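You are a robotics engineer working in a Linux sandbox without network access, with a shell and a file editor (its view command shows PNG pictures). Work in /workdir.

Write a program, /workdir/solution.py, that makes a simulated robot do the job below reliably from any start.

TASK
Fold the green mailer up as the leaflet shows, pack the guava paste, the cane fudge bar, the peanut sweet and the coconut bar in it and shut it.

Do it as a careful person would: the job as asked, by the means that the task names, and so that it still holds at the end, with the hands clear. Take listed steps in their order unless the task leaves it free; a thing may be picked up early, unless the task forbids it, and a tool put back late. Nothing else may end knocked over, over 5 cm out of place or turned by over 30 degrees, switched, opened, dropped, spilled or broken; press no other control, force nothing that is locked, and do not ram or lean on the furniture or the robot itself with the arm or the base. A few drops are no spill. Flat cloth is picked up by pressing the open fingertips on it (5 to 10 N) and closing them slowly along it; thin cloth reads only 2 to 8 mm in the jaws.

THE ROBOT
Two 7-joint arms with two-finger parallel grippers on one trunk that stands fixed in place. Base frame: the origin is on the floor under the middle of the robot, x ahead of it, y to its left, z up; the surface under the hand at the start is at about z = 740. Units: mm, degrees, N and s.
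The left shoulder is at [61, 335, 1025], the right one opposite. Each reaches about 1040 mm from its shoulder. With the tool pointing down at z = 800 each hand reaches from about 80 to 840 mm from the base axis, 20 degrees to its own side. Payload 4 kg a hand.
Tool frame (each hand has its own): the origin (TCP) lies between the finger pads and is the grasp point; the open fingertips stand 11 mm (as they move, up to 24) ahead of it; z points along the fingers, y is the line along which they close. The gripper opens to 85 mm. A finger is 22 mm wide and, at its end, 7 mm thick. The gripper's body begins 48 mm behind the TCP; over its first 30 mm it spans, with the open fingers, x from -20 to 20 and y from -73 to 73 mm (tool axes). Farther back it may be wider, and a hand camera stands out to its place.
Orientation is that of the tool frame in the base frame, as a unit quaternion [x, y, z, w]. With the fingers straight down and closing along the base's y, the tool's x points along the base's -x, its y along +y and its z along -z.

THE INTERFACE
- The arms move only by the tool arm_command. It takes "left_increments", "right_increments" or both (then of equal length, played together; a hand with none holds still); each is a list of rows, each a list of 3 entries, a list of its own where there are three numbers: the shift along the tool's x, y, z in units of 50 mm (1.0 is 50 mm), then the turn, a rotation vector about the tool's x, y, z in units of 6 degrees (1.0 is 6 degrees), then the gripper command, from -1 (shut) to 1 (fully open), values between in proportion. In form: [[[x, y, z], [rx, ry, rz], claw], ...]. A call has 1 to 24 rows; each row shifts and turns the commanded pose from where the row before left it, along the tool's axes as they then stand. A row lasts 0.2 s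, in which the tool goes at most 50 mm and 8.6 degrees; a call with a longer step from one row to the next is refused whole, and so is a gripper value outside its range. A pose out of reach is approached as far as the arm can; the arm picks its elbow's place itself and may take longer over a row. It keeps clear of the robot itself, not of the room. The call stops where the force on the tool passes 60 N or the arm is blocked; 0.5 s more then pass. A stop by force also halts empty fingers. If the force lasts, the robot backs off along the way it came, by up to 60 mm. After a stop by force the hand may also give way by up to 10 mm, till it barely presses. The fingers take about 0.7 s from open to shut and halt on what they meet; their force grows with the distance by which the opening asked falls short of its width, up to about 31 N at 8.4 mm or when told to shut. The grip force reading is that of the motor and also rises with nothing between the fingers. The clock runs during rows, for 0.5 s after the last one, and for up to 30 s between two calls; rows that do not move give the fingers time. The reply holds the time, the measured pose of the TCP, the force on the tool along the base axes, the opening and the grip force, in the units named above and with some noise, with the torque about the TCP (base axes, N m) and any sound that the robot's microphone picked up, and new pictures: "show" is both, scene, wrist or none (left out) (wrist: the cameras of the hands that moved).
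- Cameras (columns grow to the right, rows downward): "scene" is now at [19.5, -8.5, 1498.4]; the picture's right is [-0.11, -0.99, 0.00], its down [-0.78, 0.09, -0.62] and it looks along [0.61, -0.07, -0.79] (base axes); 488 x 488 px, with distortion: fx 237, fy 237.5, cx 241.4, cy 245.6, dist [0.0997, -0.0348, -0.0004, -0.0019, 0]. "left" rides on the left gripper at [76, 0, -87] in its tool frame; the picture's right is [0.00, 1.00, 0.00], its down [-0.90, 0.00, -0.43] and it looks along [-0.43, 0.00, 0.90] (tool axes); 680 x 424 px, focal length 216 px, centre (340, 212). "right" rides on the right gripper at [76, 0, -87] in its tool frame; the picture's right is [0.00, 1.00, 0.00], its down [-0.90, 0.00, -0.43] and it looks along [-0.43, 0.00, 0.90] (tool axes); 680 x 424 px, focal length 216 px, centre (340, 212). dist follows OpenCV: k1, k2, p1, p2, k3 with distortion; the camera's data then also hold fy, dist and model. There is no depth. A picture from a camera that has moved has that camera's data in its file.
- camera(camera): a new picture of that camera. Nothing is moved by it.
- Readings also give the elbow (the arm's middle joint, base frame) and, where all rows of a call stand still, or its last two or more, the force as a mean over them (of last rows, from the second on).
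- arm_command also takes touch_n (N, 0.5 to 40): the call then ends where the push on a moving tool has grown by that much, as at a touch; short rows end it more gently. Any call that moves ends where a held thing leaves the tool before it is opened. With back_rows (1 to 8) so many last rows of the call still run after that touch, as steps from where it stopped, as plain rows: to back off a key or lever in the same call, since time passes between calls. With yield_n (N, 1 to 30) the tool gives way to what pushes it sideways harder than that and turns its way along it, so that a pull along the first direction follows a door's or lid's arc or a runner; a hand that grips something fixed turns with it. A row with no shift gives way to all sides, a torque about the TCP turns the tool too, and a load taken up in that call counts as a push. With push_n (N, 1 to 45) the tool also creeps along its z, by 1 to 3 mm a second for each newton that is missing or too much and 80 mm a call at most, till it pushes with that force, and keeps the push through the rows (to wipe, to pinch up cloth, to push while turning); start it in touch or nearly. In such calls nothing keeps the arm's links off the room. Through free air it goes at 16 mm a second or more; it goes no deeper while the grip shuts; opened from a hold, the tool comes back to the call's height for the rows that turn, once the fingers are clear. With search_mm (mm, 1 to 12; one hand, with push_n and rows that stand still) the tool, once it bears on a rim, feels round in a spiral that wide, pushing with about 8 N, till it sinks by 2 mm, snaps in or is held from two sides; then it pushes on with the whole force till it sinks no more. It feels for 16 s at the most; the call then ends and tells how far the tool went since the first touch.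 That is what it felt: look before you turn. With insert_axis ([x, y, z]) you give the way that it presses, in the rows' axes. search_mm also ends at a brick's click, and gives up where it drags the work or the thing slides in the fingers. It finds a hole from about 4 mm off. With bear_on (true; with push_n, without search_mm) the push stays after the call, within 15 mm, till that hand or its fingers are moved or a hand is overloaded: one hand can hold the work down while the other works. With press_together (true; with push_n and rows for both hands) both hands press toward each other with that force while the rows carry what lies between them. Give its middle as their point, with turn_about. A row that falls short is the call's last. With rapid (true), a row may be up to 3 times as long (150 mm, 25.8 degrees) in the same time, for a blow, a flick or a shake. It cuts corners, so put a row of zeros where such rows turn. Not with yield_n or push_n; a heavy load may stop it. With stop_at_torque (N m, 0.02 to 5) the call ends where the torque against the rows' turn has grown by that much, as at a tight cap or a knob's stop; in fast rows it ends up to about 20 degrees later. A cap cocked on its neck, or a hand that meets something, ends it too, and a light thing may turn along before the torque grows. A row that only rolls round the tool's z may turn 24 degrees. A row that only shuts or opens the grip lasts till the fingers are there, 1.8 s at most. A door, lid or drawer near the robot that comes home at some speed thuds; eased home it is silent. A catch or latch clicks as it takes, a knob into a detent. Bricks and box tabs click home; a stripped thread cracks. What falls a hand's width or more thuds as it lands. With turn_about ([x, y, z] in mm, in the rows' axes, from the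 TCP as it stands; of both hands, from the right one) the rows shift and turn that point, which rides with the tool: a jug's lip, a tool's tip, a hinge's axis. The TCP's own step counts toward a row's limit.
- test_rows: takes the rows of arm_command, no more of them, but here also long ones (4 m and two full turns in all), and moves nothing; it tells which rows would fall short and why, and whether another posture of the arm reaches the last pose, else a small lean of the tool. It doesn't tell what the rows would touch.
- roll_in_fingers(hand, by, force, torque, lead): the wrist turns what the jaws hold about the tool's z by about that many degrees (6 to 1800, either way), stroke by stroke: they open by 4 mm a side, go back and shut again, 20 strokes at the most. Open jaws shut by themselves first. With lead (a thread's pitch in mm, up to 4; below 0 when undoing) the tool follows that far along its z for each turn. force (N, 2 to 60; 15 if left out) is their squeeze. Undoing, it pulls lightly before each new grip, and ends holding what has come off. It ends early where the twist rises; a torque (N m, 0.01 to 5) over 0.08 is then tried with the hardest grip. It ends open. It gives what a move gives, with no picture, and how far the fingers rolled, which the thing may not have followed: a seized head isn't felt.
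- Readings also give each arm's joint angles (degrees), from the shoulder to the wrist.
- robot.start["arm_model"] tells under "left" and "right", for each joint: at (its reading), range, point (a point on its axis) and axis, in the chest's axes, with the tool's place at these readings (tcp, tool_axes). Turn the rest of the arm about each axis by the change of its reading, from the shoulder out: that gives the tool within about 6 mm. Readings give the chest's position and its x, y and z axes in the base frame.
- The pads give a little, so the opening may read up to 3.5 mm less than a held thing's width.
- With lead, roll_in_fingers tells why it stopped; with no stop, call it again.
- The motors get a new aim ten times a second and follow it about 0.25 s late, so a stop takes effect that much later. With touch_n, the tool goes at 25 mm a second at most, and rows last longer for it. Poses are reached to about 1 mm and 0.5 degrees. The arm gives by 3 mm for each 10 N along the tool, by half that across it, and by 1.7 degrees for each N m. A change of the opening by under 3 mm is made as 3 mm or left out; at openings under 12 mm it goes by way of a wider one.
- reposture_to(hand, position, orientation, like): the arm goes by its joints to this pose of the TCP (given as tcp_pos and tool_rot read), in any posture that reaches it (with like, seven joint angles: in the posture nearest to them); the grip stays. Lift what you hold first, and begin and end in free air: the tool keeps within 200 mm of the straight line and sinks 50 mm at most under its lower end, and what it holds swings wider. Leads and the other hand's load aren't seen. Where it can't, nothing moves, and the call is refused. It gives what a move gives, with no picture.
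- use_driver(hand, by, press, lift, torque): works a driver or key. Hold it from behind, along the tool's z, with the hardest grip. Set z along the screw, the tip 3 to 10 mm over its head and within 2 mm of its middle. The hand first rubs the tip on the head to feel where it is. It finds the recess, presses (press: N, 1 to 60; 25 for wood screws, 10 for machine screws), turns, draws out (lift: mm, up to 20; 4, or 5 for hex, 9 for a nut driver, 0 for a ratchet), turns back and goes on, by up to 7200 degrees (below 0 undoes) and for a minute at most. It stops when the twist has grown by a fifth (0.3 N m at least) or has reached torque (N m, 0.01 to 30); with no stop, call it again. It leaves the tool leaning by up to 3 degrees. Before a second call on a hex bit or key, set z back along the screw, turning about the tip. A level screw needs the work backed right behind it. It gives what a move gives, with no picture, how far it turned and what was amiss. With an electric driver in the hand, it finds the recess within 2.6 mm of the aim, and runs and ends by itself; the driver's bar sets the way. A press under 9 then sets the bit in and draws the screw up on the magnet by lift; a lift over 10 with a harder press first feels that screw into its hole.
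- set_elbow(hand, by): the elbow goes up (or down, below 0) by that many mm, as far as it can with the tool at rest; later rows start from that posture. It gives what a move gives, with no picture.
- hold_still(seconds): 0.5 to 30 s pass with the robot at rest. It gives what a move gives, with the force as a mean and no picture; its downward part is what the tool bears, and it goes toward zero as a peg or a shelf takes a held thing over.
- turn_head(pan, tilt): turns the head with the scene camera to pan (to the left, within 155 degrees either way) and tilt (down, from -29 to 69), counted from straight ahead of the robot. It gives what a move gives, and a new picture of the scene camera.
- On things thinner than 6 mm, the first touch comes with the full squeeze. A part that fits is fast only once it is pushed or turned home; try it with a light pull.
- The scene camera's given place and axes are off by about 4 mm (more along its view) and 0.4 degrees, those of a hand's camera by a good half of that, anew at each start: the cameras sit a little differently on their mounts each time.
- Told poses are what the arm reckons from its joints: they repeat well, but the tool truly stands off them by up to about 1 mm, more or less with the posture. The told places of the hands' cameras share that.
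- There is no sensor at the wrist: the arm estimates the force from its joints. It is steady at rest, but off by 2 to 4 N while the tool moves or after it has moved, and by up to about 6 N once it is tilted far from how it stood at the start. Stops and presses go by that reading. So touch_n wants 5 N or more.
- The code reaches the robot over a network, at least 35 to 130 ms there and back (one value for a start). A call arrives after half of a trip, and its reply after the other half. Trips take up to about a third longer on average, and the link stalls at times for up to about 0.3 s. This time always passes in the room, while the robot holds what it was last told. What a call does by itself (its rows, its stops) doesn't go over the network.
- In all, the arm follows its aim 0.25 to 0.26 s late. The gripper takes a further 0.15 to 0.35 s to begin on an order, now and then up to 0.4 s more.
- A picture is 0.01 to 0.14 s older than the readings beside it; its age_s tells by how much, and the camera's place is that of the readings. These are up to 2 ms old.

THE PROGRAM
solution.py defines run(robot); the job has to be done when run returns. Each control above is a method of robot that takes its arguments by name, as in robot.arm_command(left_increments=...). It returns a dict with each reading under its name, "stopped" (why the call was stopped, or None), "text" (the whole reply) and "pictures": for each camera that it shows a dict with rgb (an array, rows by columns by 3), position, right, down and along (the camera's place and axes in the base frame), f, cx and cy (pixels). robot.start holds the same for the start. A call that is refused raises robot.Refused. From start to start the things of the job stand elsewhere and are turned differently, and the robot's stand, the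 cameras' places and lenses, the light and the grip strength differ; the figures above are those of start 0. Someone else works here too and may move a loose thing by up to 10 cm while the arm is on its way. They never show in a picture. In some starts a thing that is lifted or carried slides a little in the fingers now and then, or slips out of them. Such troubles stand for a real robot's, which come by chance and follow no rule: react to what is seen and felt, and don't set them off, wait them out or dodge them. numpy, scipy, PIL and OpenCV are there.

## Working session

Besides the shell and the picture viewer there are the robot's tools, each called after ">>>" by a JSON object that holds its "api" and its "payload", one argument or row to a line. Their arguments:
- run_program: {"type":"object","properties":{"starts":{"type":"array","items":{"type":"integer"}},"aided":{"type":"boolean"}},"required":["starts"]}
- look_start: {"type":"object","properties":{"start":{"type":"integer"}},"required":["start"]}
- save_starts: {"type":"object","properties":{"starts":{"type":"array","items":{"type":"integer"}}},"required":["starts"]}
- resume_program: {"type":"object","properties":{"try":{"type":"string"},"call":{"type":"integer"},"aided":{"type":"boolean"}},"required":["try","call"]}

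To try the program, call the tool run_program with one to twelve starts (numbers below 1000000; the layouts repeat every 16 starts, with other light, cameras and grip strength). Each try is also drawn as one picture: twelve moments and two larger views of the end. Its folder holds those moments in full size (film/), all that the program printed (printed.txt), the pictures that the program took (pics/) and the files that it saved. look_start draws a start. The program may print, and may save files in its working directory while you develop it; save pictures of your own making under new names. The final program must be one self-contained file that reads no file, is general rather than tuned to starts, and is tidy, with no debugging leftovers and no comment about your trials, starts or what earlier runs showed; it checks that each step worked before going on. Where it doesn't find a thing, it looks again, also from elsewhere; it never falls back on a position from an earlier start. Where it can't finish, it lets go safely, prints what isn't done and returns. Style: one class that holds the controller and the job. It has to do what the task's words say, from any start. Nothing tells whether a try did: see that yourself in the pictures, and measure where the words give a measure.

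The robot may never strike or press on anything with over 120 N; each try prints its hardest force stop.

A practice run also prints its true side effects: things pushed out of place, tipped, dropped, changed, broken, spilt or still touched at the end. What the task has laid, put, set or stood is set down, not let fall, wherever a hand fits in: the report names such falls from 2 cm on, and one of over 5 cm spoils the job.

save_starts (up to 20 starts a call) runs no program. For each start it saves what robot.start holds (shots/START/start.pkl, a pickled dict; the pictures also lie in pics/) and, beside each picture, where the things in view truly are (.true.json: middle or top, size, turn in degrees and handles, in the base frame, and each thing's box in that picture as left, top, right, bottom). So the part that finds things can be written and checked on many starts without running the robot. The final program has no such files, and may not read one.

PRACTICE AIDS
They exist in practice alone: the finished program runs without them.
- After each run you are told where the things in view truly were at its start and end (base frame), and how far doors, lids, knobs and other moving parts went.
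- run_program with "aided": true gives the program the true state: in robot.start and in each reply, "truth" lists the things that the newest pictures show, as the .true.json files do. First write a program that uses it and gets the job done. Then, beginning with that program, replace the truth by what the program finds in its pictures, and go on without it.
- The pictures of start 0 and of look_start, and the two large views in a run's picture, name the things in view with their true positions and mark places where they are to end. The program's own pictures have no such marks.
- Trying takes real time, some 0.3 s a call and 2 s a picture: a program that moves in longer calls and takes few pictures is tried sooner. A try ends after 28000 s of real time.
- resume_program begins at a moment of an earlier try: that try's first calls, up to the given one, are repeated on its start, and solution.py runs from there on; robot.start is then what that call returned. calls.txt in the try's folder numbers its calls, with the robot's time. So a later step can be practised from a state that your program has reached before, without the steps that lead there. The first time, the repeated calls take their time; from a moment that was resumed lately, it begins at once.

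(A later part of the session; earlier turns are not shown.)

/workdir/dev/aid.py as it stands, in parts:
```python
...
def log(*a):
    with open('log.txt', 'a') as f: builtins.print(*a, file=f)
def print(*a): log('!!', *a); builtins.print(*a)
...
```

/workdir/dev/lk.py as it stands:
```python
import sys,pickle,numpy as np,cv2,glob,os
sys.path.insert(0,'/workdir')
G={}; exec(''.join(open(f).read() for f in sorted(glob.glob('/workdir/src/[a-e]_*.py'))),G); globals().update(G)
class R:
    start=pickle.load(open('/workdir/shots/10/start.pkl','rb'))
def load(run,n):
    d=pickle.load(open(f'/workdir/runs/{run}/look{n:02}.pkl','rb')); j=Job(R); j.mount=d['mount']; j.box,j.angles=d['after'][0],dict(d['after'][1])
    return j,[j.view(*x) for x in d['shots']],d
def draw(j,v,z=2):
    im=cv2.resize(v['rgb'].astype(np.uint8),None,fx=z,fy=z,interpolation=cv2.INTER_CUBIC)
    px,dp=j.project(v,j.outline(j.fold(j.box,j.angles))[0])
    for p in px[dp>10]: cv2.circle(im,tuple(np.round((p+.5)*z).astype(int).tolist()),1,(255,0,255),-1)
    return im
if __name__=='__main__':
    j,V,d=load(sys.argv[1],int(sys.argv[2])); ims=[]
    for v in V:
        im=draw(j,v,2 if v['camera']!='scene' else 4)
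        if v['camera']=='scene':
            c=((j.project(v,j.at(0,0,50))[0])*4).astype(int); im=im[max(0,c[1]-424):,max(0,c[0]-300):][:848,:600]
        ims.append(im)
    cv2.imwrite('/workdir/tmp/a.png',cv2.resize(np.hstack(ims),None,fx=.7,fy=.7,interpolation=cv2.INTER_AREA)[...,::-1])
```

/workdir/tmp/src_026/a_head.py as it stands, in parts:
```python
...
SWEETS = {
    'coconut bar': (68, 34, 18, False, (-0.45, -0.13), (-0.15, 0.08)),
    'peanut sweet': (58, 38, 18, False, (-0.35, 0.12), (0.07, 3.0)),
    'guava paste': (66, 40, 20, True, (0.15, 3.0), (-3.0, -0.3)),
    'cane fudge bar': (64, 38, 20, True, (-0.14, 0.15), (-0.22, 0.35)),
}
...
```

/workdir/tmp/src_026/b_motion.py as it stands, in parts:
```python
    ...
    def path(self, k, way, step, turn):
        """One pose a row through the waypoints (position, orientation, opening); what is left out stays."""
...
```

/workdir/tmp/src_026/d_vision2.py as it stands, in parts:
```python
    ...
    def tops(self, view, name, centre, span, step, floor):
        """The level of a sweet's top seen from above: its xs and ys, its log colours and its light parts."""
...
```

View /workdir/tmp/a.png

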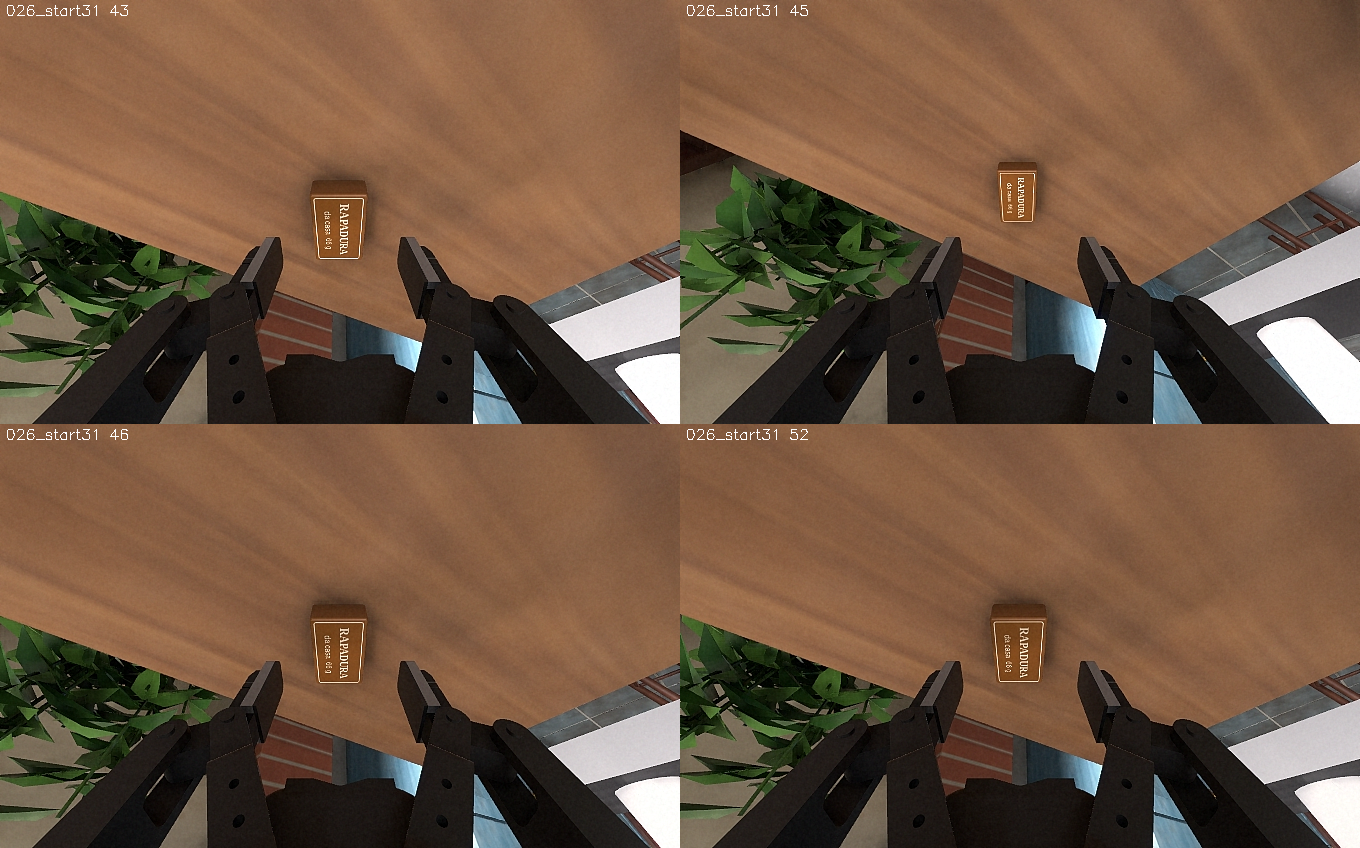

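```bash
cd /workdir && cat > tmp/t21.py <<'E'
import sys; sys.path.insert(0,'/workdir/dev')
from lk import *
D={}
for run in sorted(glob.glob('runs/02[4-6]_start*')+glob.glob('runs/03*_start*')):
    run=run[5:]
    if not os.path.isdir('runs/'+run): continue
    for f in sorted(glob.glob(f'runs/{run}/look*.pkl')):
        n=int(f[-6:-4]); d=pickle.load(open(f,'rb'))
        if d['tag']!='sight': continue
        j,V,d=load(run,n); v=V[-1]; name=d['name']; t=d['truth'].get(name)
        if not t or np.abs(np.array(t['centre'][:2])-d['args'][0]).max()>100: continue
        xs,ys,top,light=j.tops(v,name,t['centre'][:2],(12,12),2.,d['args'][2])
        tint=(top.mean((0,1))-np.log(v['table']+10))@[[1,-1],[-1,2],[0,-1]]
        D.setdefault((name,d['args'][2]>0),[]).append((*tint.round(2),np.exp(top.max(2).mean()).round(),run,n))
for k,v in sorted(D.items()):
    print(k,len(v),SWEETS[k[0]][4:])
    for i in (0,1): 
        v.sort(key=lambda x:x[i]); print('   ',[(float(x[i]),x[3][4:],x[4]) for x in v[:2]+v[-3:]])
E
python3 tmp/t21.py
```

```text
('cane fudge bar', False) 64 ((-0.14, 0.15), (-0.22, 0.35))
    [(-0.11, 'start16', 49), (-0.09, 'start16', 48), (0.07, 'start31', 51), (0.07, 'start31', 52), (0.09, 'start31', 49)]
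    [(-0.08, 'start30', 4), (-0.07, 'start27', 6), (0.2, 'start31', 42), (0.2, 'start31', 45), (0.2, 'start31', 46)]
('cane fudge bar', True) 15 ((-0.14, 0.15), (-0.22, 0.35))
    [(0.02, 'start25', 40), (0.03, 'start4', 38), (0.07, 'start30', 47), (0.08, 'start24', 54), (0.08, 'start31', 54)]
    [(0.08, 'start22', 56), (0.11, 'start21', 47), (0.19, 'start23', 47), (0.2, 'start4', 38), (0.22, 'start31', 54)]
('coconut bar', False) 55 ((-0.45, -0.13), (-0.15, 0.08))
    [(-0.33, 'start28', 38), (-0.31, 'start28', 2), (-0.22, 'start24', 3), (-0.22, 'start24', 36), (-0.2, 'start11', 3)]
    [(-0.06, 'start21', 30), (-0.05, 'start29', 24), (0.04, 'start25', 22), (0.04, 'start24', 37), (0.05, 'start28', 38)]
('coconut bar', True) 15 ((-0.45, -0.13), (-0.15, 0.08))
    [(-0.29, 'start16', 36), (-0.29, 'start31', 30), (-0.25, 'start28', 40), (-0.24, 'start24', 39), (-0.24, 'start29', 30)]
    [(-0.05, 'start17', 27), (0.0, 'start29', 30), (0.04, 'start25', 25), (0.04, 'start19', 39), (0.04, 'start22', 41)]
('guava paste', False) 54 ((0.15, 3.0), (-3.0, -0.3))
    [(0.11, 'start27', 4), (0.12, 'start11', 4), (0.69, 'start18', 4), (0.7, 'start18', 35), (0.72, 'start24', 47)]
    [(-1.08, 'start24', 47), (-1.03, 'start18', 35), (-0.52, 'start27', 5), (-0.38, 'start27', 4), (-0.37, 'start11', 4)]
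('guava paste', True) 15 ((0.15, 3.0), (-3.0, -0.3))
    [(0.51, 'start16', 46), (0.54, 'start25', 35), (0.62, 'start27', 40), (0.64, 'start24', 49), (0.69, 'start31', 40)]
    [(-1.0, 'start31', 40), (-0.95, 'start24', 49), (-0.84, 'start19', 49), (-0.84, 'start22', 51), (-0.78, 'start16', 46)]
('peanut sweet', False) 58 ((-0.35, 0.12), (0.07, 3.0))
    [(-0.26, 'start16', 38), (-0.26, 'start18', 2), (-0.05, 'start22', 3), (-0.05, 'start28', 43), (-0.04, 'start27', 33)]
    [(0.15, 'start30', 34), (0.21, 'start21', 34), (1.23, 'start28', 43), (1.26, 'start19', 8), (1.31, 'start22', 44)]
('peanut sweet', True) 15 ((-0.35, 0.12), (0.07, 3.0))
    [(-0.05, 'start17', 38), (-0.05, 'start4', 28), (-0.01, 'start30', 37), (0.0, 'start16', 41), (0.0, 'start31', 35)]
    [(1.03, 'start27', 35), (1.05, 'start16', 41), (1.29, 'start28', 45), (1.3, 'start23', 37), (1.38, 'start4', 28)]
```

```bash
cd /workdir; ls; wc -l src/*.py; cat mk.sh; ls tmp | head -80; ls runs | tail -20
```

```text
__pycache__
dev
f2.sh
flt.sh
jt.py
lg.sh
mk.sh
mont.py
pics
rl.sh
runs
sa.sh
sg.sh
shots
solution.py
src
start0
sur
tmp
  116 src/a_head.py
  117 src/b_motion.py
  225 src/c_vision.py
   92 src/d_vision2.py
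  782 src/e_job.py
 1332 total
#!/bin/bash
cd /workdir; cat src/[a-e]_*.py "$@" > solution.py
a.png
all.png
b.png
f.png
f1.png
g1.py
ik1.py
keep10
m.png
nr.py
o.py
o.txt
o0.txt
o1.txt
o11.txt
o12.txt
o13.txt
o14.txt
o15.txt
o2.txt
o3.txt
o4.txt
o5.txt
o6.txt
o7.txt
o8.txt
o9.txt
p.py
p2.py
p3.py
p4.py
p5.py
p6.py
r0.txt
r1.txt
rep.py
s_start0
s_start1
s_start10
s_start11
s_start12
s_start13
s_start14
s_start15
s_start2
s_start3
s_start4
s_start5
s_start6
s_start7
s_start8
s_start9
sim4_10.pkl
src_026
t1.py
t10.py
t11.py
t2.py
t20.py
t21.py
t22.py
t23.py
t24.py
t3.py
t4.py
t5.py
t6.py
t7.py
t8.py
t9.py
tab.py
z.py
zone.pkl
024_start9
025_start16
025_start17
025_start21
025_start24
025_start27
025_start30
025_start4
026_start18
026_start19
026_start22
026_start23
026_start25
026_start28
026_start29
026_start31
026_start74
027_start74
028_start74
029_start74
```

```bash
cd /workdir; cat src/a_head.py src/b_motion.py
```

```text
"""Fold the green mailer, pack the four sweets in it and shut it.

Box coordinates: u runs along the mailer's long side, v from its front wall to its lid and h up from the
table. A hand, and the side of the box that it works on, is k = 1 (right) or k = -1 (left).
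"""
import cv2
import numpy as np
from scipy.linalg import block_diag
from scipy.optimize import minimize
from scipy.spatial.transform import Rotation

HANDS = {1: 'right', -1: 'left'}
CAMERAS = ('scene', 'left', 'right')
MOUNT_SPREAD = {'scene': (4, 0.4), 'left': (2.3, 0.25), 'right': (2.3, 0.25)}  # mm and degrees
TABLE = 740.0
UP = np.array([0.0, 0.0, 1.0])
DOWN = np.diag([-1.0, 1.0, -1.0])  # fingers down, closing along y, camera toward the robot
ELBOW_OUT = [-35, 38, -75, 88, 35, 84, 138]  # joint angles to start work from
ELBOW_OUT_CAMERA_IN = [-25, 70, -92, 65, 68, 97, 40]
SHOULDER = np.array([61, 335, 1025])
WRIST = 310  # from the TCP back to the wrist
ARM = 705  # from the shoulder to the wrist, nearly stretched
SKIN = 1.25  # half the card's thickness
TIP = 24.2  # the shut fingertips stand this far ahead of the TCP
CREASE_TIME = 16  # seconds that a wall is held overbent, so that it springs back to upright
HALF_SHUT = 56  # the lid's angle while the tuck flap is folded
PIVOT = (0, 48)  # the middle of the flat blank
WORK_ZONE = [(-245, 245, 15, 122), (0, 290, 122, 232)]  # the table that the hands need while they fold

# The hand as balls (x, y, z, radius) in its tool frame, and the open box as blocks (middle, half size).
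HAND_SHAPE = [(0, 0, -100, 55), (0, 0, -170, 58), (0, 0, -245, 58), (0, 0, -320, 60), (78, 0, -98, 34), (-42, 0, -100, 28),
              *[(x, side * y, z, radius) for side in (1, -1)
                for x, y, z, radius in ((58, 25, -158, 42), (0, 50, -66, 36), (0, 48, -28, 28))]]
OPEN_BOX = [((0, 0, 0), (97, 60, 60)), ((0, 55, 0), (131, 15, 160)), ((0, 55, 0), (80, 22, 218))]

# The die-cut blank. Panel: (parent, point on its crease, axis of the crease, outline).
PANELS = {
    'base': (None, None, None, [(-93, -54), (93, -54), (93, 54), (-93, 54)]),
    'front': ('base', (0, -54), (-1, 0), [(-89.5, -111.5), (89.5, -111.5), (89.5, -54), (-89.5, -54)]),
    'back': ('base', (0, 54), (1, 0), [(-89.5, 54), (89.5, 54), (89.5, 112), (-89.5, 112)]),
    'lid': ('back', (0, 112), (1, 0), [(-83, 112), (83, 112), (83, 217), (-83, 217)]),
    'tuck': ('lid', (0, 217), (1, 0), [(-77.5, 217), (77.5, 217), (77.5, 249), (71.5, 261.5), (58, 268),
                                       (-58, 268), (-71.5, 261.5), (-77.5, 249)]),
}
EAR = [(89.5, 57), (136, 57), (139, 61), (139, 93), (114.5, 107.5), (89.5, 109)]
SIDE = {
    'front ear': ('front', 89.5, [(u, -v) for u, v in EAR]),
    'back ear': ('back', 89.5, EAR),
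    'outer': ('base', 93, [(93, -55), (151, -55), (151, 55), (93, 55)]),
    'top': ('outer', 151, [(151, -51), (158, -51), (158, 51), (151, 51)]),
    'inner': ('top', 158, [(158, -51), (213.5, -48), (213.5, 48), (158, 51)]),
    'wing': ('lid', 83, [(83, 113), (98, 119), (110, 129), (122.5, 144), (130.5, 159), (130.5, 192), (83, 209.5)]),
}
PANELS.update({(name, k): ((parent, k) if parent in SIDE else parent, (crease * k, 0), (0, -k),
                           [(u * k, v) for u, v in outline])
               for k in HANDS for name, (parent, crease, outline) in SIDE.items()})

# Sweet: length, width, height, whether its wrapper is dark with light print, and the ranges of its top's
# redness (log r/g) and yellowness (log gg/rb) against the table's.
SWEETS = {
    'coconut bar': (68, 34, 18, False, (-0.45, -0.13), (-0.15, 0.08)),
    'peanut sweet': (58, 38, 18, False, (-0.35, 0.12), (0.07, 3.0)),
    'guava paste': (66, 40, 20, True, (0.15, 3.0), (-3.0, -0.3)),
    'cane fudge bar': (64, 38, 20, True, (-0.14, 0.15), (-0.22, 0.35)),
}


def sind(angle):
    return np.sin(np.radians(angle))


def cosd(angle):
    return np.cos(np.radians(angle))


def wrap(angle, period=360):
    return (angle + period / 2) % period - period / 2


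def rot(axis, angle):
    """Matrix of a turn by angle degrees about axis."""
    return cv2.Rodrigues(np.asarray(axis, float) * np.radians(angle) / np.linalg.norm(axis))[0]


def reach(opening):
    """How far the fingertips stand ahead of the TCP at this opening."""
    return np.sqrt(57.5 ** 2 - (opening / 2 - 5.5) ** 2) - 33


class Job:
    """The controller and the job. A step that can't be finished raises RuntimeError."""

    def __init__(self, robot):
        self.robot = robot
        self.state = robot.start
        self.aim = {k: self.pose(k) for k in HANDS}
        self.grip = {k: min(85.0, self.width(k)) for k in HANDS}
        self.mount = {camera: np.zeros(6) for camera in CAMERAS}
        self.mount_certainty = np.eye(18)
        self.box = np.zeros(3)
        self.angles = dict.fromkeys(PANELS, 0.0)
        self.rim, self.face = self.samples()
        self.sweets = {}
        self.packed = []
        self.edge = None
        self.table_views = []
        self.clicks = 0

    def pose(self, k):
        hand = HANDS[k]
        return (np.array(self.state[hand + '_tcp_pos'], float),
                Rotation.from_quat(self.state[hand + '_tool_rot']).as_matrix())

    def width(self, k):
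        return float(self.state[HANDS[k] + '_gripper_width'])

    # ---------------------------------------------------------------- moving

    def note(self, reply):
        self.state = reply
        self.clicks += reply['text'].count('click')

    def path(self, k, way, step, turn):
        """One pose a row through the waypoints (position, orientation, opening); what is left out stays."""
        now, poses = (*self.aim[k], self.grip[k]), []
        for point in way:
            goal = [old if new is None else new for old, new in zip(now, (*point, None, None))]
            shift = np.asarray(goal[0], float) - now[0]
            twist = Rotation.from_matrix(now[1].T @ goal[1]).as_rotvec()
            count = int(max(np.linalg.norm(shift) / step, np.degrees(np.linalg.norm(twist)) / turn) - 1e-6) + 1
            poses += [(now[0] + shift * i / count, now[1] @ cv2.Rodrigues(twist * i / count)[0], goal[2])
                      for i in range(1, count + 1)]
            now = poses[-1]
        return poses or [now]

    def row(self, k, position, orientation, opening):
        last_position, last_orientation = self.aim[k]
        self.aim[k], self.grip[k] = (position, orientation), opening
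        return [(last_orientation.T @ (position - last_position) / 50).round(6).tolist(),
                (Rotation.from_matrix(last_orientation.T @ orientation).as_rotvec(degrees=True) / 6).round(6).tolist(),
                float(np.clip(opening / 42.5 - 1, -1, 1))]

    def move_both(self, ways, step=45, turn=8, rest=0, loaded=False, **options):
        """Play each hand's waypoints together, step mm and turn degrees a row, then rest so many rows.

        Returns False where a touch ended the move or, in a loaded move, the load left the fingers.
        """
        paths = {k: self.path(k, way, step, turn) for k, way in ways.items()}
        count = max(map(len, paths.values())) + rest
        paths = {k: poses + poses[-1:] * (count - len(poses)) for k, poses in paths.items()}
        for first in range(0, count, 24):
            rows = {HANDS[k] + '_increments': [self.row(k, *pose) for pose in poses[first:first + 24]]
                    for k, poses in paths.items()}
            self.note(self.robot.arm_command(**rows, **options))
            stopped, text = self.state['stopped'], self.state['text']
            if not stopped and 'short by' not in text:
                continue
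            aimed, self.aim = self.aim, {k: self.pose(k) for k in HANDS}
            if stopped and 'held thing' in text and not loaded:
                done = first + int(text.split('in row ')[1].split()[0].strip(':,')) - 1
                rest_of_way = {k: paths[k][done:] if k in paths else [aimed[k]] for k in HANDS}
                return self.move_both(rest_of_way, max(step, 25), turn, **options)
            if stopped and ('held thing' in text or 'touch_n' in options):
                return False
            raise RuntimeError(stopped or 'a pose is out of reach')
        return True

    def move(self, k, *way, **options):
        return self.move_both({k: way}, **options)

    def wait(self, seconds):
        self.note(self.robot.hold_still(seconds=seconds))

    def raised(self, k, by):
        return (self.aim[k][0] + UP * by,)

    def drawn_back(self, k, by):
        return (self.aim[k][0] - self.aim[k][1][:, 2] * by,)

    def reposture(self, k, position, orientation, like):
        self.state = self.robot.reposture_to(hand=HANDS[k], position=[float(x) for x in position],
                                             orientation=Rotation.from_matrix(orientation).as_quat().tolist(), like=like)
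        self.aim[k] = np.array(position, float), orientation

    def go_home(self):
        """Both hands high over the table's sides, fingers down, each arm with its elbow out and its wrist unwound."""
        self.move_both({k: [self.raised(k, max(0, TABLE + 200 - self.aim[k][0][2])),
                            (np.array([520, -330 * k, 1070]),)] for k in HANDS})
        for k in HANDS:
            self.reposture(k, self.aim[k][0], DOWN, ELBOW_OUT)

    def withdraw(self):
        """Let go and bring both hands clear, wherever they are."""
        self.aim = {k: self.pose(k) for k in HANDS}
        self.move_both({k: [(None, None, max(self.grip[k], self.width(k) + 22) if self.width(k) > 1.5 else None)]
                        for k in HANDS}, rest=4)
        self.move_both({k: [self.drawn_back(k, 90)] for k in HANDS}, step=20)
        self.go_home()

    # ---------------------------------------------------------------- poses in box coordinates

    def axes(self):
        return rot(UP, self.box[2])

    def at(self, u, v, h):
        return np.array([*self.box[:2], TABLE]) + self.axes() @ [u, v, h]

    def local(self, k):
        return self.axes().T @ (self.pose(k)[0] - self.at(0, 0, 0))

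    def shifted(self, k, u, v, h):
        return (self.aim[k][0] + self.axes() @ [u, v, h],)

    def lean(self, k, tilt=0, toward=0, yaw=0):
        """Fingers down and closing along u, the wrist leaning by tilt toward an azimuth (0 outward, 90 the lid)."""
        axis = [-sind(toward), k * cosd(toward), 0]
        return self.axes() @ rot(axis, tilt) @ rot(UP, 90 + k * yaw) @ DOWN

    def tip_at(self, u, v, h, orientation, opening=0):
        """The waypoint that puts the middle of the fingertips at a point."""
        return self.at(u, v, h) - orientation[:, 2] * reach(opening), orientation, opening

    def touch(self, point, into, orientation):
        """The waypoint at which the shut fingertips touch the plane through point, going along into."""
        normal = self.axes() @ into
        x, y, z = orientation.T @ normal
        proud = 11 * abs(x) + max(7 * abs(y), 12 * abs(y) - 6 * z)
        return self.at(*point) - orientation[:, 2] * TIP - normal * proud, orientation, 0

    def perch(self, k):
        """The waypoint beside the box from which the hand's camera looks down on it."""
        return self.tip_at(215 * k, 50, 135, self.lean(k, 15))
```

```bash
cd /workdir; cat src/c_vision.py
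```

```text
    # ---------------------------------------------------------------- pictures

    def picture(self, camera):
        return self.view(camera, self.robot.camera(camera=camera)['pictures'][camera])

    @staticmethod
    def view(camera, picture):
        """A picture with its camera's data and with what in it is green card and what is table."""
        rgb = np.asarray(picture['rgb'], np.float32)
        red, green, blue = cv2.split(cv2.GaussianBlur(rgb, (0, 0), 0.8))
        tint = (green - red) / (green + red + 12)
        wood = (tint < -0.04) & (red > blue + 14)
        return dict(camera=camera, rgb=rgb, place=np.array(picture['position'], float),
                    axes=np.array([picture['right'], picture['down'], picture['along']], float),
                    focal=np.array([picture['f'], picture.get('fy', picture['f'])], float),
                    centre=np.array([picture['cx'], picture['cy']]) - 0.5, lens=picture.get('dist'),
                    contrast=rgb[..., 1] - rgb[..., 0],
                    green=((tint > 0.06) & (green > blue + 2)).astype(np.float32),
                    wood=wood.astype(np.float32), table=np.median(rgb[wood] if wood.any() else rgb[0], 0))

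    def project(self, view, points, mount=None):
        """Pixels and depths of points. mount: how the camera sits off its told place (mm) and axes (degrees)."""
        mount = self.mount[view['camera']] if mount is None else mount
        local = ((points - view['place']) @ view['axes'].T - mount[:3]) @ cv2.Rodrigues(np.radians(mount[3:]))[0]
        depth = local[..., 2]
        x, y = np.moveaxis(np.clip(local[..., :2] / np.maximum(depth, 1)[..., None], -20, 20), -1, 0)
        if view['lens'] is not None:
            k1, k2, p1, p2, k3 = view['lens']
            r = np.minimum(x * x + y * y, 2.5)
            gain = 1 + r * (k1 + r * (k2 + r * k3))
            x, y = x * gain + 2 * p1 * x * y + p2 * (r + 2 * x * x), y * gain + p1 * (r + 2 * y * y) + 2 * p2 * x * y
        pixels = np.stack([x, y], -1) * view['focal'] + view['centre']
        return pixels, depth

    @staticmethod
    def read(image, pixels):
        """The image's values at an array (rows, columns, 2) of pixels, zero outside it."""
        return cv2.remap(image, pixels.astype(np.float32), None, cv2.INTER_LINEAR)

    def from_above(self, view, layer, xs, ys, height):
        """A layer of the view, laid on a level plane: rows along xs, columns along ys."""
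        grid = np.stack(np.broadcast_arrays(xs[:, None], ys[None], TABLE + height), -1)
        pixels, depth = self.project(view, grid)
        pixels[depth < 10] = -9
        return self.read(view[layer], pixels)

    # ---------------------------------------------------------------- finding the mailer

    @staticmethod
    def samples():
        """Points along the panels' outlines (panel, point, outward normal) and on their faces (panel, point)."""
        rim, face = [], []
        for index, (*_, outline) in enumerate(PANELS.values()):
            corners = np.array(outline, float)
            for a, b in zip(corners, np.roll(corners, -1, 0)):
                length = np.linalg.norm(b - a)
                normal = np.array([b[1] - a[1], a[0] - b[0]]) / length
                normal *= np.sign(normal @ (a - corners.mean(0)))
                count = int(length // 5) + 1
                rim += [(index, *(a + (b - a) * (i + 0.5) / count), 0, *normal, 0) for i in range(count)]
            contour = corners.astype(np.float32)
            face += [(index, u, v, 0) for u in range(-209, 212, 22) for v in range(-99, 269, 22)
                     if cv2.pointPolygonTest(contour, (u, v), True) > 2]
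        rim, face = np.array(rim), np.array(face, float)
        return (rim[:, 0].astype(int), rim[:, 1:4], rim[:, 4:]), (face[:, 0].astype(int), face[:, 1:])

    @staticmethod
    def fold(box, angles):
        """Turn and shift of each panel, for a box pose (x, y, yaw) and the creases' angles."""
        placed = {'base': (rot(UP, box[2]), np.array([box[0], box[1], TABLE + SKIN]))}
        for name, (parent, point, axis, _) in list(PANELS.items())[1:]:
            turn, shift = placed[parent]
            bend, point = rot([*axis, 0], angles[name]), np.array([*point, 0.0])
            placed[name] = turn @ bend, shift + turn @ (point - bend @ point)
        return [np.array(part) for part in zip(*placed.values())]

    def outline(self, folded, pick=slice(None)):
        """Points of the panels' outlines, and the outward normals there."""
        panel, point, normal = (part[pick] for part in self.rim)
        turn, shift = folded[0][panel], folded[1][panel]
        return np.einsum('nij,nj->ni', turn, point + 0.5 * normal) + shift, np.einsum('nij,nj->ni', turn, normal)

    def silhouette(self, view, folded):
        pixels, depth = self.project(view, self.outline(folded)[0])
        mask = np.zeros(view['green'].shape, np.uint8)
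        for index in range(len(PANELS)):
            corners = pixels[(self.rim[0] == index) & (depth > 10)]
            if len(corners) > 2:
                cv2.fillPoly(mask, [np.round(corners * 8).astype(np.int32)], 1, shift=3)
        return mask

    def match(self, view, folded, window):
        """Where the picture turns from green to wood, within window mm of the expected silhouette."""
        points, normals = self.outline(folded)
        pixels, depth = self.project(view, points)
        along = np.cross(folded[0][self.rim[0]][:, :, 2], normals)
        across = (self.project(view, points + along)[0] - pixels) @ [[0, 1], [-1, 0]]
        across /= np.linalg.norm(across, axis=1)[:, None] + 1e-9
        across *= np.sign(np.sum(across * (self.project(view, points + normals)[0] - pixels), 1))[:, None]
        covered = self.read(self.silhouette(view, folded), pixels[:, None] + across[:, None] * [[-2.5], [2], [4]])
        pick = np.flatnonzero((depth > 40) & (covered[:, 0] > 0) & (covered[:, 1:].max(1) == 0))
        if not len(pick):
            return pick, pixels[pick], across[pick], depth[pick]
        pixels, across, scale = pixels[pick], across[pick], depth[pick] / view['focal'][0]
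        offsets = np.arange(-30, 30.1, 0.5)
        line = pixels[:, None] + across[:, None] * offsets[:, None]
        inside = np.float32([[0, 1, 1, 1, 1, 0, 0, 0, 0, 0, 0, 0, 0]]) / 4
        contrast = self.read(view['contrast'], line)
        step = cv2.filter2D(contrast, -1, np.float32([[1, 2, 3, 3, 2, 0, -2, -3, -3, -2, -1]]) / 11)
        clear = ((cv2.filter2D(self.read(view['green'], line), -1, inside) > 0.6)
                 & (cv2.filter2D(self.read(view['wood'], line), -1, inside[:, ::-1]) > 0.6))
        far = np.abs(offsets) / np.clip(window / scale, 2, 26)[:, None]
        peak = (step >= np.roll(step, 1, 1)) & (step > np.roll(step, -1, 1))
        score = step * (clear & peak & (far < 1)) * (1 - 0.5 * far)
        rows = np.flatnonzero(score.max(1) > 8)
        best = score.argmax(1)[rows]
        before, at, after = (step[rows, best + i] for i in (-1, 0, 1))
        offset = offsets[best] + 0.25 * (before - after) / (before - 2 * at + after)
        return pick[rows], pixels[rows] + across[rows] * offset[:, None], across[rows], scale[rows]

    def fit(self, views, loose=(), calibrate=False):
        """Fit the box pose and the loose creases to the green outline. Returns how uncertain the pose is left (mm).

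        To calibrate is to fit the cameras' mounts as well, adding to what earlier pictures told of them.
        """
        cameras = CAMERAS if calibrate else ()
        spread = np.r_[10, 10, 5, [6] * len(loose), np.ravel([np.repeat(MOUNT_SPREAD[camera], 3) for camera in cameras])]
        prior = np.r_[self.box, [self.angles[name] for name in loose], np.ravel([self.mount[camera] for camera in cameras])]
        known = block_diag(np.eye(3 + len(loose)), *[self.mount_certainty] * calibrate)

        def unpack(x):
            mounts = dict(zip(cameras, x[3 + len(loose):].reshape(-1, 6)))
            return x[:3], {**self.angles, **dict(zip(loose, x[3:]))}, {**self.mount, **mounts}

        def misses(x):
            box, angles, mounts = unpack(x)
            folded, parts = self.fold(box, angles), []
            for view, (pick, seen, across, scale) in zip(views, matches):
                pixels = self.project(view, self.outline(folded, pick)[0], mounts[view['camera']])[0]
                parts.append(np.sum((pixels - seen) * across, 1) * scale / np.hypot(0.6, 0.4 * scale))
            return np.concatenate(parts)

        x = prior.copy()
        for window in (14, 8, 5, 3):
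            box, angles, self.mount = unpack(x)
            matches = [self.match(view, self.fold(box, angles), window) for view in views]
            miss = misses(x)
            slope = np.array([(misses(x + 0.01 * spread * unit) - miss) / 0.01 for unit in np.eye(len(x))]).T
            change = np.zeros(len(x))
            for softness in np.geomspace(window, window / 3, 6):
                weight = 0.25 / (1 + ((miss + slope @ change) / softness) ** 2) ** 2
                normal = slope.T @ (slope * weight[:, None]) + known
                change = -np.linalg.solve(normal, slope.T @ (weight * miss) + known @ ((x - prior) / spread))
            x += change * spread
        self.box, self.angles, self.mount = unpack(x)
        variance = np.linalg.inv(normal)
        if calibrate:
            self.mount_certainty = np.linalg.inv(variance[-18:, -18:])
        return np.max(np.sqrt(np.diag(variance))[:3] * spread[:3] * [1, 1, 2])

    def cover(self, views, boxes):
        """For each box pose, the shares of the card's area that the views show as green and as wood."""
        turn, shift = self.fold(np.zeros(3), self.angles)
        panel, point = self.face
        u, v, z = (np.einsum('nij,nj->ni', turn[panel], point) + shift[panel]).T
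        x, y, yaw = np.asarray(boxes).T[:, :, None]
        points = np.stack(np.broadcast_arrays(x + u * cosd(yaw) - v * sind(yaw), y + u * sind(yaw) + v * cosd(yaw), z), -1)
        shares = np.zeros((2, len(points)))
        for view in views:
            pixels, depth = self.project(view, points)
            pixels[depth < 10] = -9
            shares += [self.read(view[layer], pixels).mean(1) for layer in ('green', 'wood')]
        return shares / len(views)

    def search(self, views, span, turn):
        """Coarse to fine search for the box pose, within span mm and turn degrees of the one believed."""
        for shift_step, turn_step in ((span / 6, min(8, turn / 3)), (span / 24, 2.5), (2.5, 1)):
            shifts = np.arange(-span, span + 0.1, shift_step)
            grid = np.stack(np.meshgrid(shifts, shifts, np.arange(-turn, turn + 0.1, turn_step)), -1).reshape(-1, 3)
            green, wood = self.cover(views, self.box + grid)
            self.box = self.box + grid[np.argmax(green - wood - 1e-5 * np.abs(grid).sum(1))]
            span, turn = shift_step * 1.25, turn_step * 1.25

    def likeliest(self, views, name, candidates):
        """The angle of a crease as believed, unless one of the candidates explains the pictures clearly better."""
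        values = []
        for view in views:
            pixel_area = (np.linalg.norm(view['place'] - self.at(0, 0, 30)) / view['focal'][0]) ** 2
            value = 1.4 * view['green'] - 0.6 * view['wood'] - 0.4
            values.append(value * min(pixel_area, 3))
        candidates, scores = [self.angles[name], *candidates], []
        for angle in candidates:
            folded = self.fold(self.box, {**self.angles, name: angle})
            scores.append(sum(value[self.silhouette(view, folded) > 0].sum() for view, value in zip(views, values)))
        scores[0] += 400
        return candidates[int(np.argmax(scores))]

    def look(self, *hands, check=()):
        """Find the mailer anew with the head's and these hands' cameras, and measure the creases to check."""
        views = [self.picture(camera) for camera in ('scene', *(HANDS[k] for k in hands))]
        loose = [name for name, angle in self.angles.items() if name in ('front', 'back', 'lid') and angle > 20]
        if self.angles['back'] > 20:
            loose = list(dict.fromkeys([*loose, 'lid', ('wing', 1), ('wing', -1)]))
        start, fits = (self.box, self.angles), []
        for turn in (0, 40, 180):
            self.box, self.angles = start[0], dict(start[1])
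            if turn:
                self.search(views, 132, turn)
            if not fits or self.off(fits[0][2]) > 7:
                doubt = self.fit(views, loose)
                for name in check:
                    self.angles[name] = self.likeliest(views, name, range(-10, 101, 10))
                if check:
                    doubt = self.fit(views, loose)
                green, wood = self.cover(views, [self.box])[:, 0]
                clear = doubt < 3 and green > 0.2 and wood < (0.12 + 0.03 * len(self.packed)) * green
                fits.append((clear, green - wood - 0.04 * bool(turn), self.box, self.angles))
            clear, _, self.box, self.angles = max(fits, key=lambda fit: fit[:2])
            if clear and turn:
                if not any(self.angles.values()):
                    self.fit(views, calibrate=True)
                return
        self.box, self.angles = start
        raise RuntimeError('the mailer is not seen clearly')
```

```bash
cd /workdir; cat src/d_vision2.py
```

```text
    # ---------------------------------------------------------------- finding the sweets and the table's edge

    @staticmethod
    def wrapper(name, points, blur):
        """The light parts of a sweet's top at points in its own plane, less their mean, and which points count."""
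        length, width, _, printed = SWEETS[name][:4]
        a, b = points[..., 0], points[..., 1]

        def block(half_length, half_width, offset=0.0):
            return 0.5 - 0.5 * np.tanh(np.maximum(np.abs(a) - half_length, np.abs(b - offset) - half_width) / blur)

        model, used = block(length / 2, width / 2), block(length / 2 + 7, width / 2 + 7) > 0.5
        if printed:
            model = (block(length / 2 - 2.2, width / 2 - 2.2) - block(length / 2 - 3.4, width / 2 - 3.4)
                     + 0.55 * block(25, 3.3, 3) + 0.4 * block(19, 2, -9.3))
            used = block(length / 2 + 1, width / 2 + 1) > 0.5
        return used * (model - model[used].mean()), used

    def tops(self, view, name, centre, span, step, floor):
        """The level of a sweet's top seen from above: its xs and ys, its log colours and its light parts."""
        height, printed = SWEETS[name][2:4]
        xs, ys = (c + np.arange(-s, s + 0.1, step) for c, s in zip(centre, span))
        top = np.log(self.from_above(view, 'rgb', xs, ys, floor + height) + 10)
        light = cv2.GaussianBlur(top[..., 1], (0, 0), 1 / step)
        disc = cv2.getStructuringElement(cv2.MORPH_ELLIPSE, (int(14 / step) | 1,) * 2)
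        return xs, ys, top, cv2.morphologyEx(light, cv2.MORPH_TOPHAT, disc) if printed else light

    def spot(self, view, name, centre, span, floor=0.0):
        """How well (0 to 1) the best match for a sweet within span of centre fits, and its pose (x, y, yaw)."""
        printed, *ranges = SWEETS[name][3:]
        xs, ys, top, light = self.tops(view, name, centre, np.add(span, 46), 2.0, floor)
        fitting = cv2.erode(cv2.blur(top.max(2), (3, 3)), np.ones((11, 11))) > np.log(42)
        tint = (cv2.blur(top, (13, 13)) - np.log(view['table'] + 10)) @ [[1, -1], [-1, 2], [0, -1]]
        for values, (low, high) in zip(np.moveaxis(tint, -1, 0), ranges):
            fitting &= (low < values) & (values < high)
        grid = np.stack(np.meshgrid(*[np.arange(-46, 47, 2.0)] * 2, indexing='ij'), -1)
        yaws, scores = range(0, 360 if printed else 180, 10), []
        for yaw in yaws:
            model, used = self.wrapper(name, grid @ rot(UP, yaw)[:2, :2], 2.0)
            mean, square, product = (cv2.filter2D(image, -1, kernel.astype(np.float32)) for image, kernel in
                                     ((light, used / used.sum()), (light ** 2, used / used.sum()), (light, model)))
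            scores.append(fitting * product / np.sqrt((square - mean ** 2 + 0.04 ** 2) * used.sum() * np.sum(model ** 2)))
        scores, found = np.array(scores)[:, 23:-23, 23:-23], [(0.0, None)]
        for _ in range(4):
            turn, i, j = np.unravel_index(np.argmax(scores), scores.shape)
            if scores[turn, i, j] < 0.3:
                break
            score, pose = self.settle(view, name, np.array([xs[i + 23], ys[j + 23], yaws[turn]]), floor)
            if fitting[np.abs(xs - pose[0]).argmin(), np.abs(ys - pose[1]).argmin()]:
                found.append((score, pose))
            scores[:, max(0, i - 12):i + 13, max(0, j - 12):j + 13] = 0
        return max(found, key=lambda match: match[0])

    def settle(self, view, name, pose, floor):
        """Refine a sweet's pose; its match is that of the worst fitting half of its top."""
        light = self.tops(view, name, pose[:2], (60, 60), 1.0, floor)[3]
        grid = np.stack(np.meshgrid(np.arange(-41, 41.1), np.arange(-27, 27.1)), -1)
        model, used = self.wrapper(name, grid, 1.6)

        def likeness(change, part):
            seen = self.read(light, (grid @ rot(UP, pose[2] + change[2])[:2, :2].T + change[:2] + 60)[..., ::-1])[part]
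            return np.mean((seen - seen.mean()) * model[part]) / np.sqrt((seen.var() + 0.04 ** 2) * model[part].var())

        change = minimize(lambda change: -likeness(change, used), np.zeros(3), method='Nelder-Mead', options=dict(
            initial_simplex=np.vstack([np.zeros(3), np.diag([1.5, 1.5, 4])]), xatol=0.1)).x
        return min(likeness(change, used & (side * grid[..., i] > 0)) for i in (0, 1) for side in (1, -1)), pose + change

    def sight(self, views, name, centre, span, floor=0.0):
        """The pose of a sweet in the view that shows it best, or None."""
        score, pose = max((self.spot(view, name, centre, span, floor) for view in views), key=lambda match: match[0])
        return pose if score > (0.35 if SWEETS[name][3] else 0.6) else None

    def find_edge(self, views):
        """The table's front edge as x at y = 0 and its slope dx/dy, or None."""
        xs, ys = np.arange(300.0, 600), np.arange(-320.0, 321, 8)
        points = []
        for view in views:
            rgb = cv2.blur(self.from_above(view, 'rgb', xs, ys, 0), (1, 3))
            redness = (rgb[..., 0] - rgb[..., 2]) * (rgb[..., 0] > rgb[..., 1])
            wood = cv2.blur(self.from_above(view, 'wood', xs, ys, 0), (1, 25))
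            shown = self.from_above({**view, 'all': np.ones_like(view['wood'])}, 'all', xs, ys, 0) > 0.99
            bare = cv2.dilate(self.from_above(view, 'green', xs, ys, 0), np.ones((15, 1))) == 0
            step = (np.roll(redness, -3, 0) - np.roll(redness, 3, 0)) * (np.roll(wood, -16, 0) > 0.9) * np.roll(shown, 6, 0) * bare
            step[:8] = step[-30:] = 0
            step = cv2.GaussianBlur(step, (1, 7), 0)
            points += [(xs[step[:, j].argmax()], y) for j, y in enumerate(ys) if step[:, j].max() > 15]
        if len(points) < 20:
            return None
        x, y = np.array(points).T
        near = max((np.abs(x - x0 - slope * y) < 2.5 for slope in np.arange(-0.15, 0.15, 0.01) for x0 in xs[::2]), key=np.sum)
        return np.polyfit(y[near], x[near], 1)[::-1] if near.sum() >= 20 else None
```

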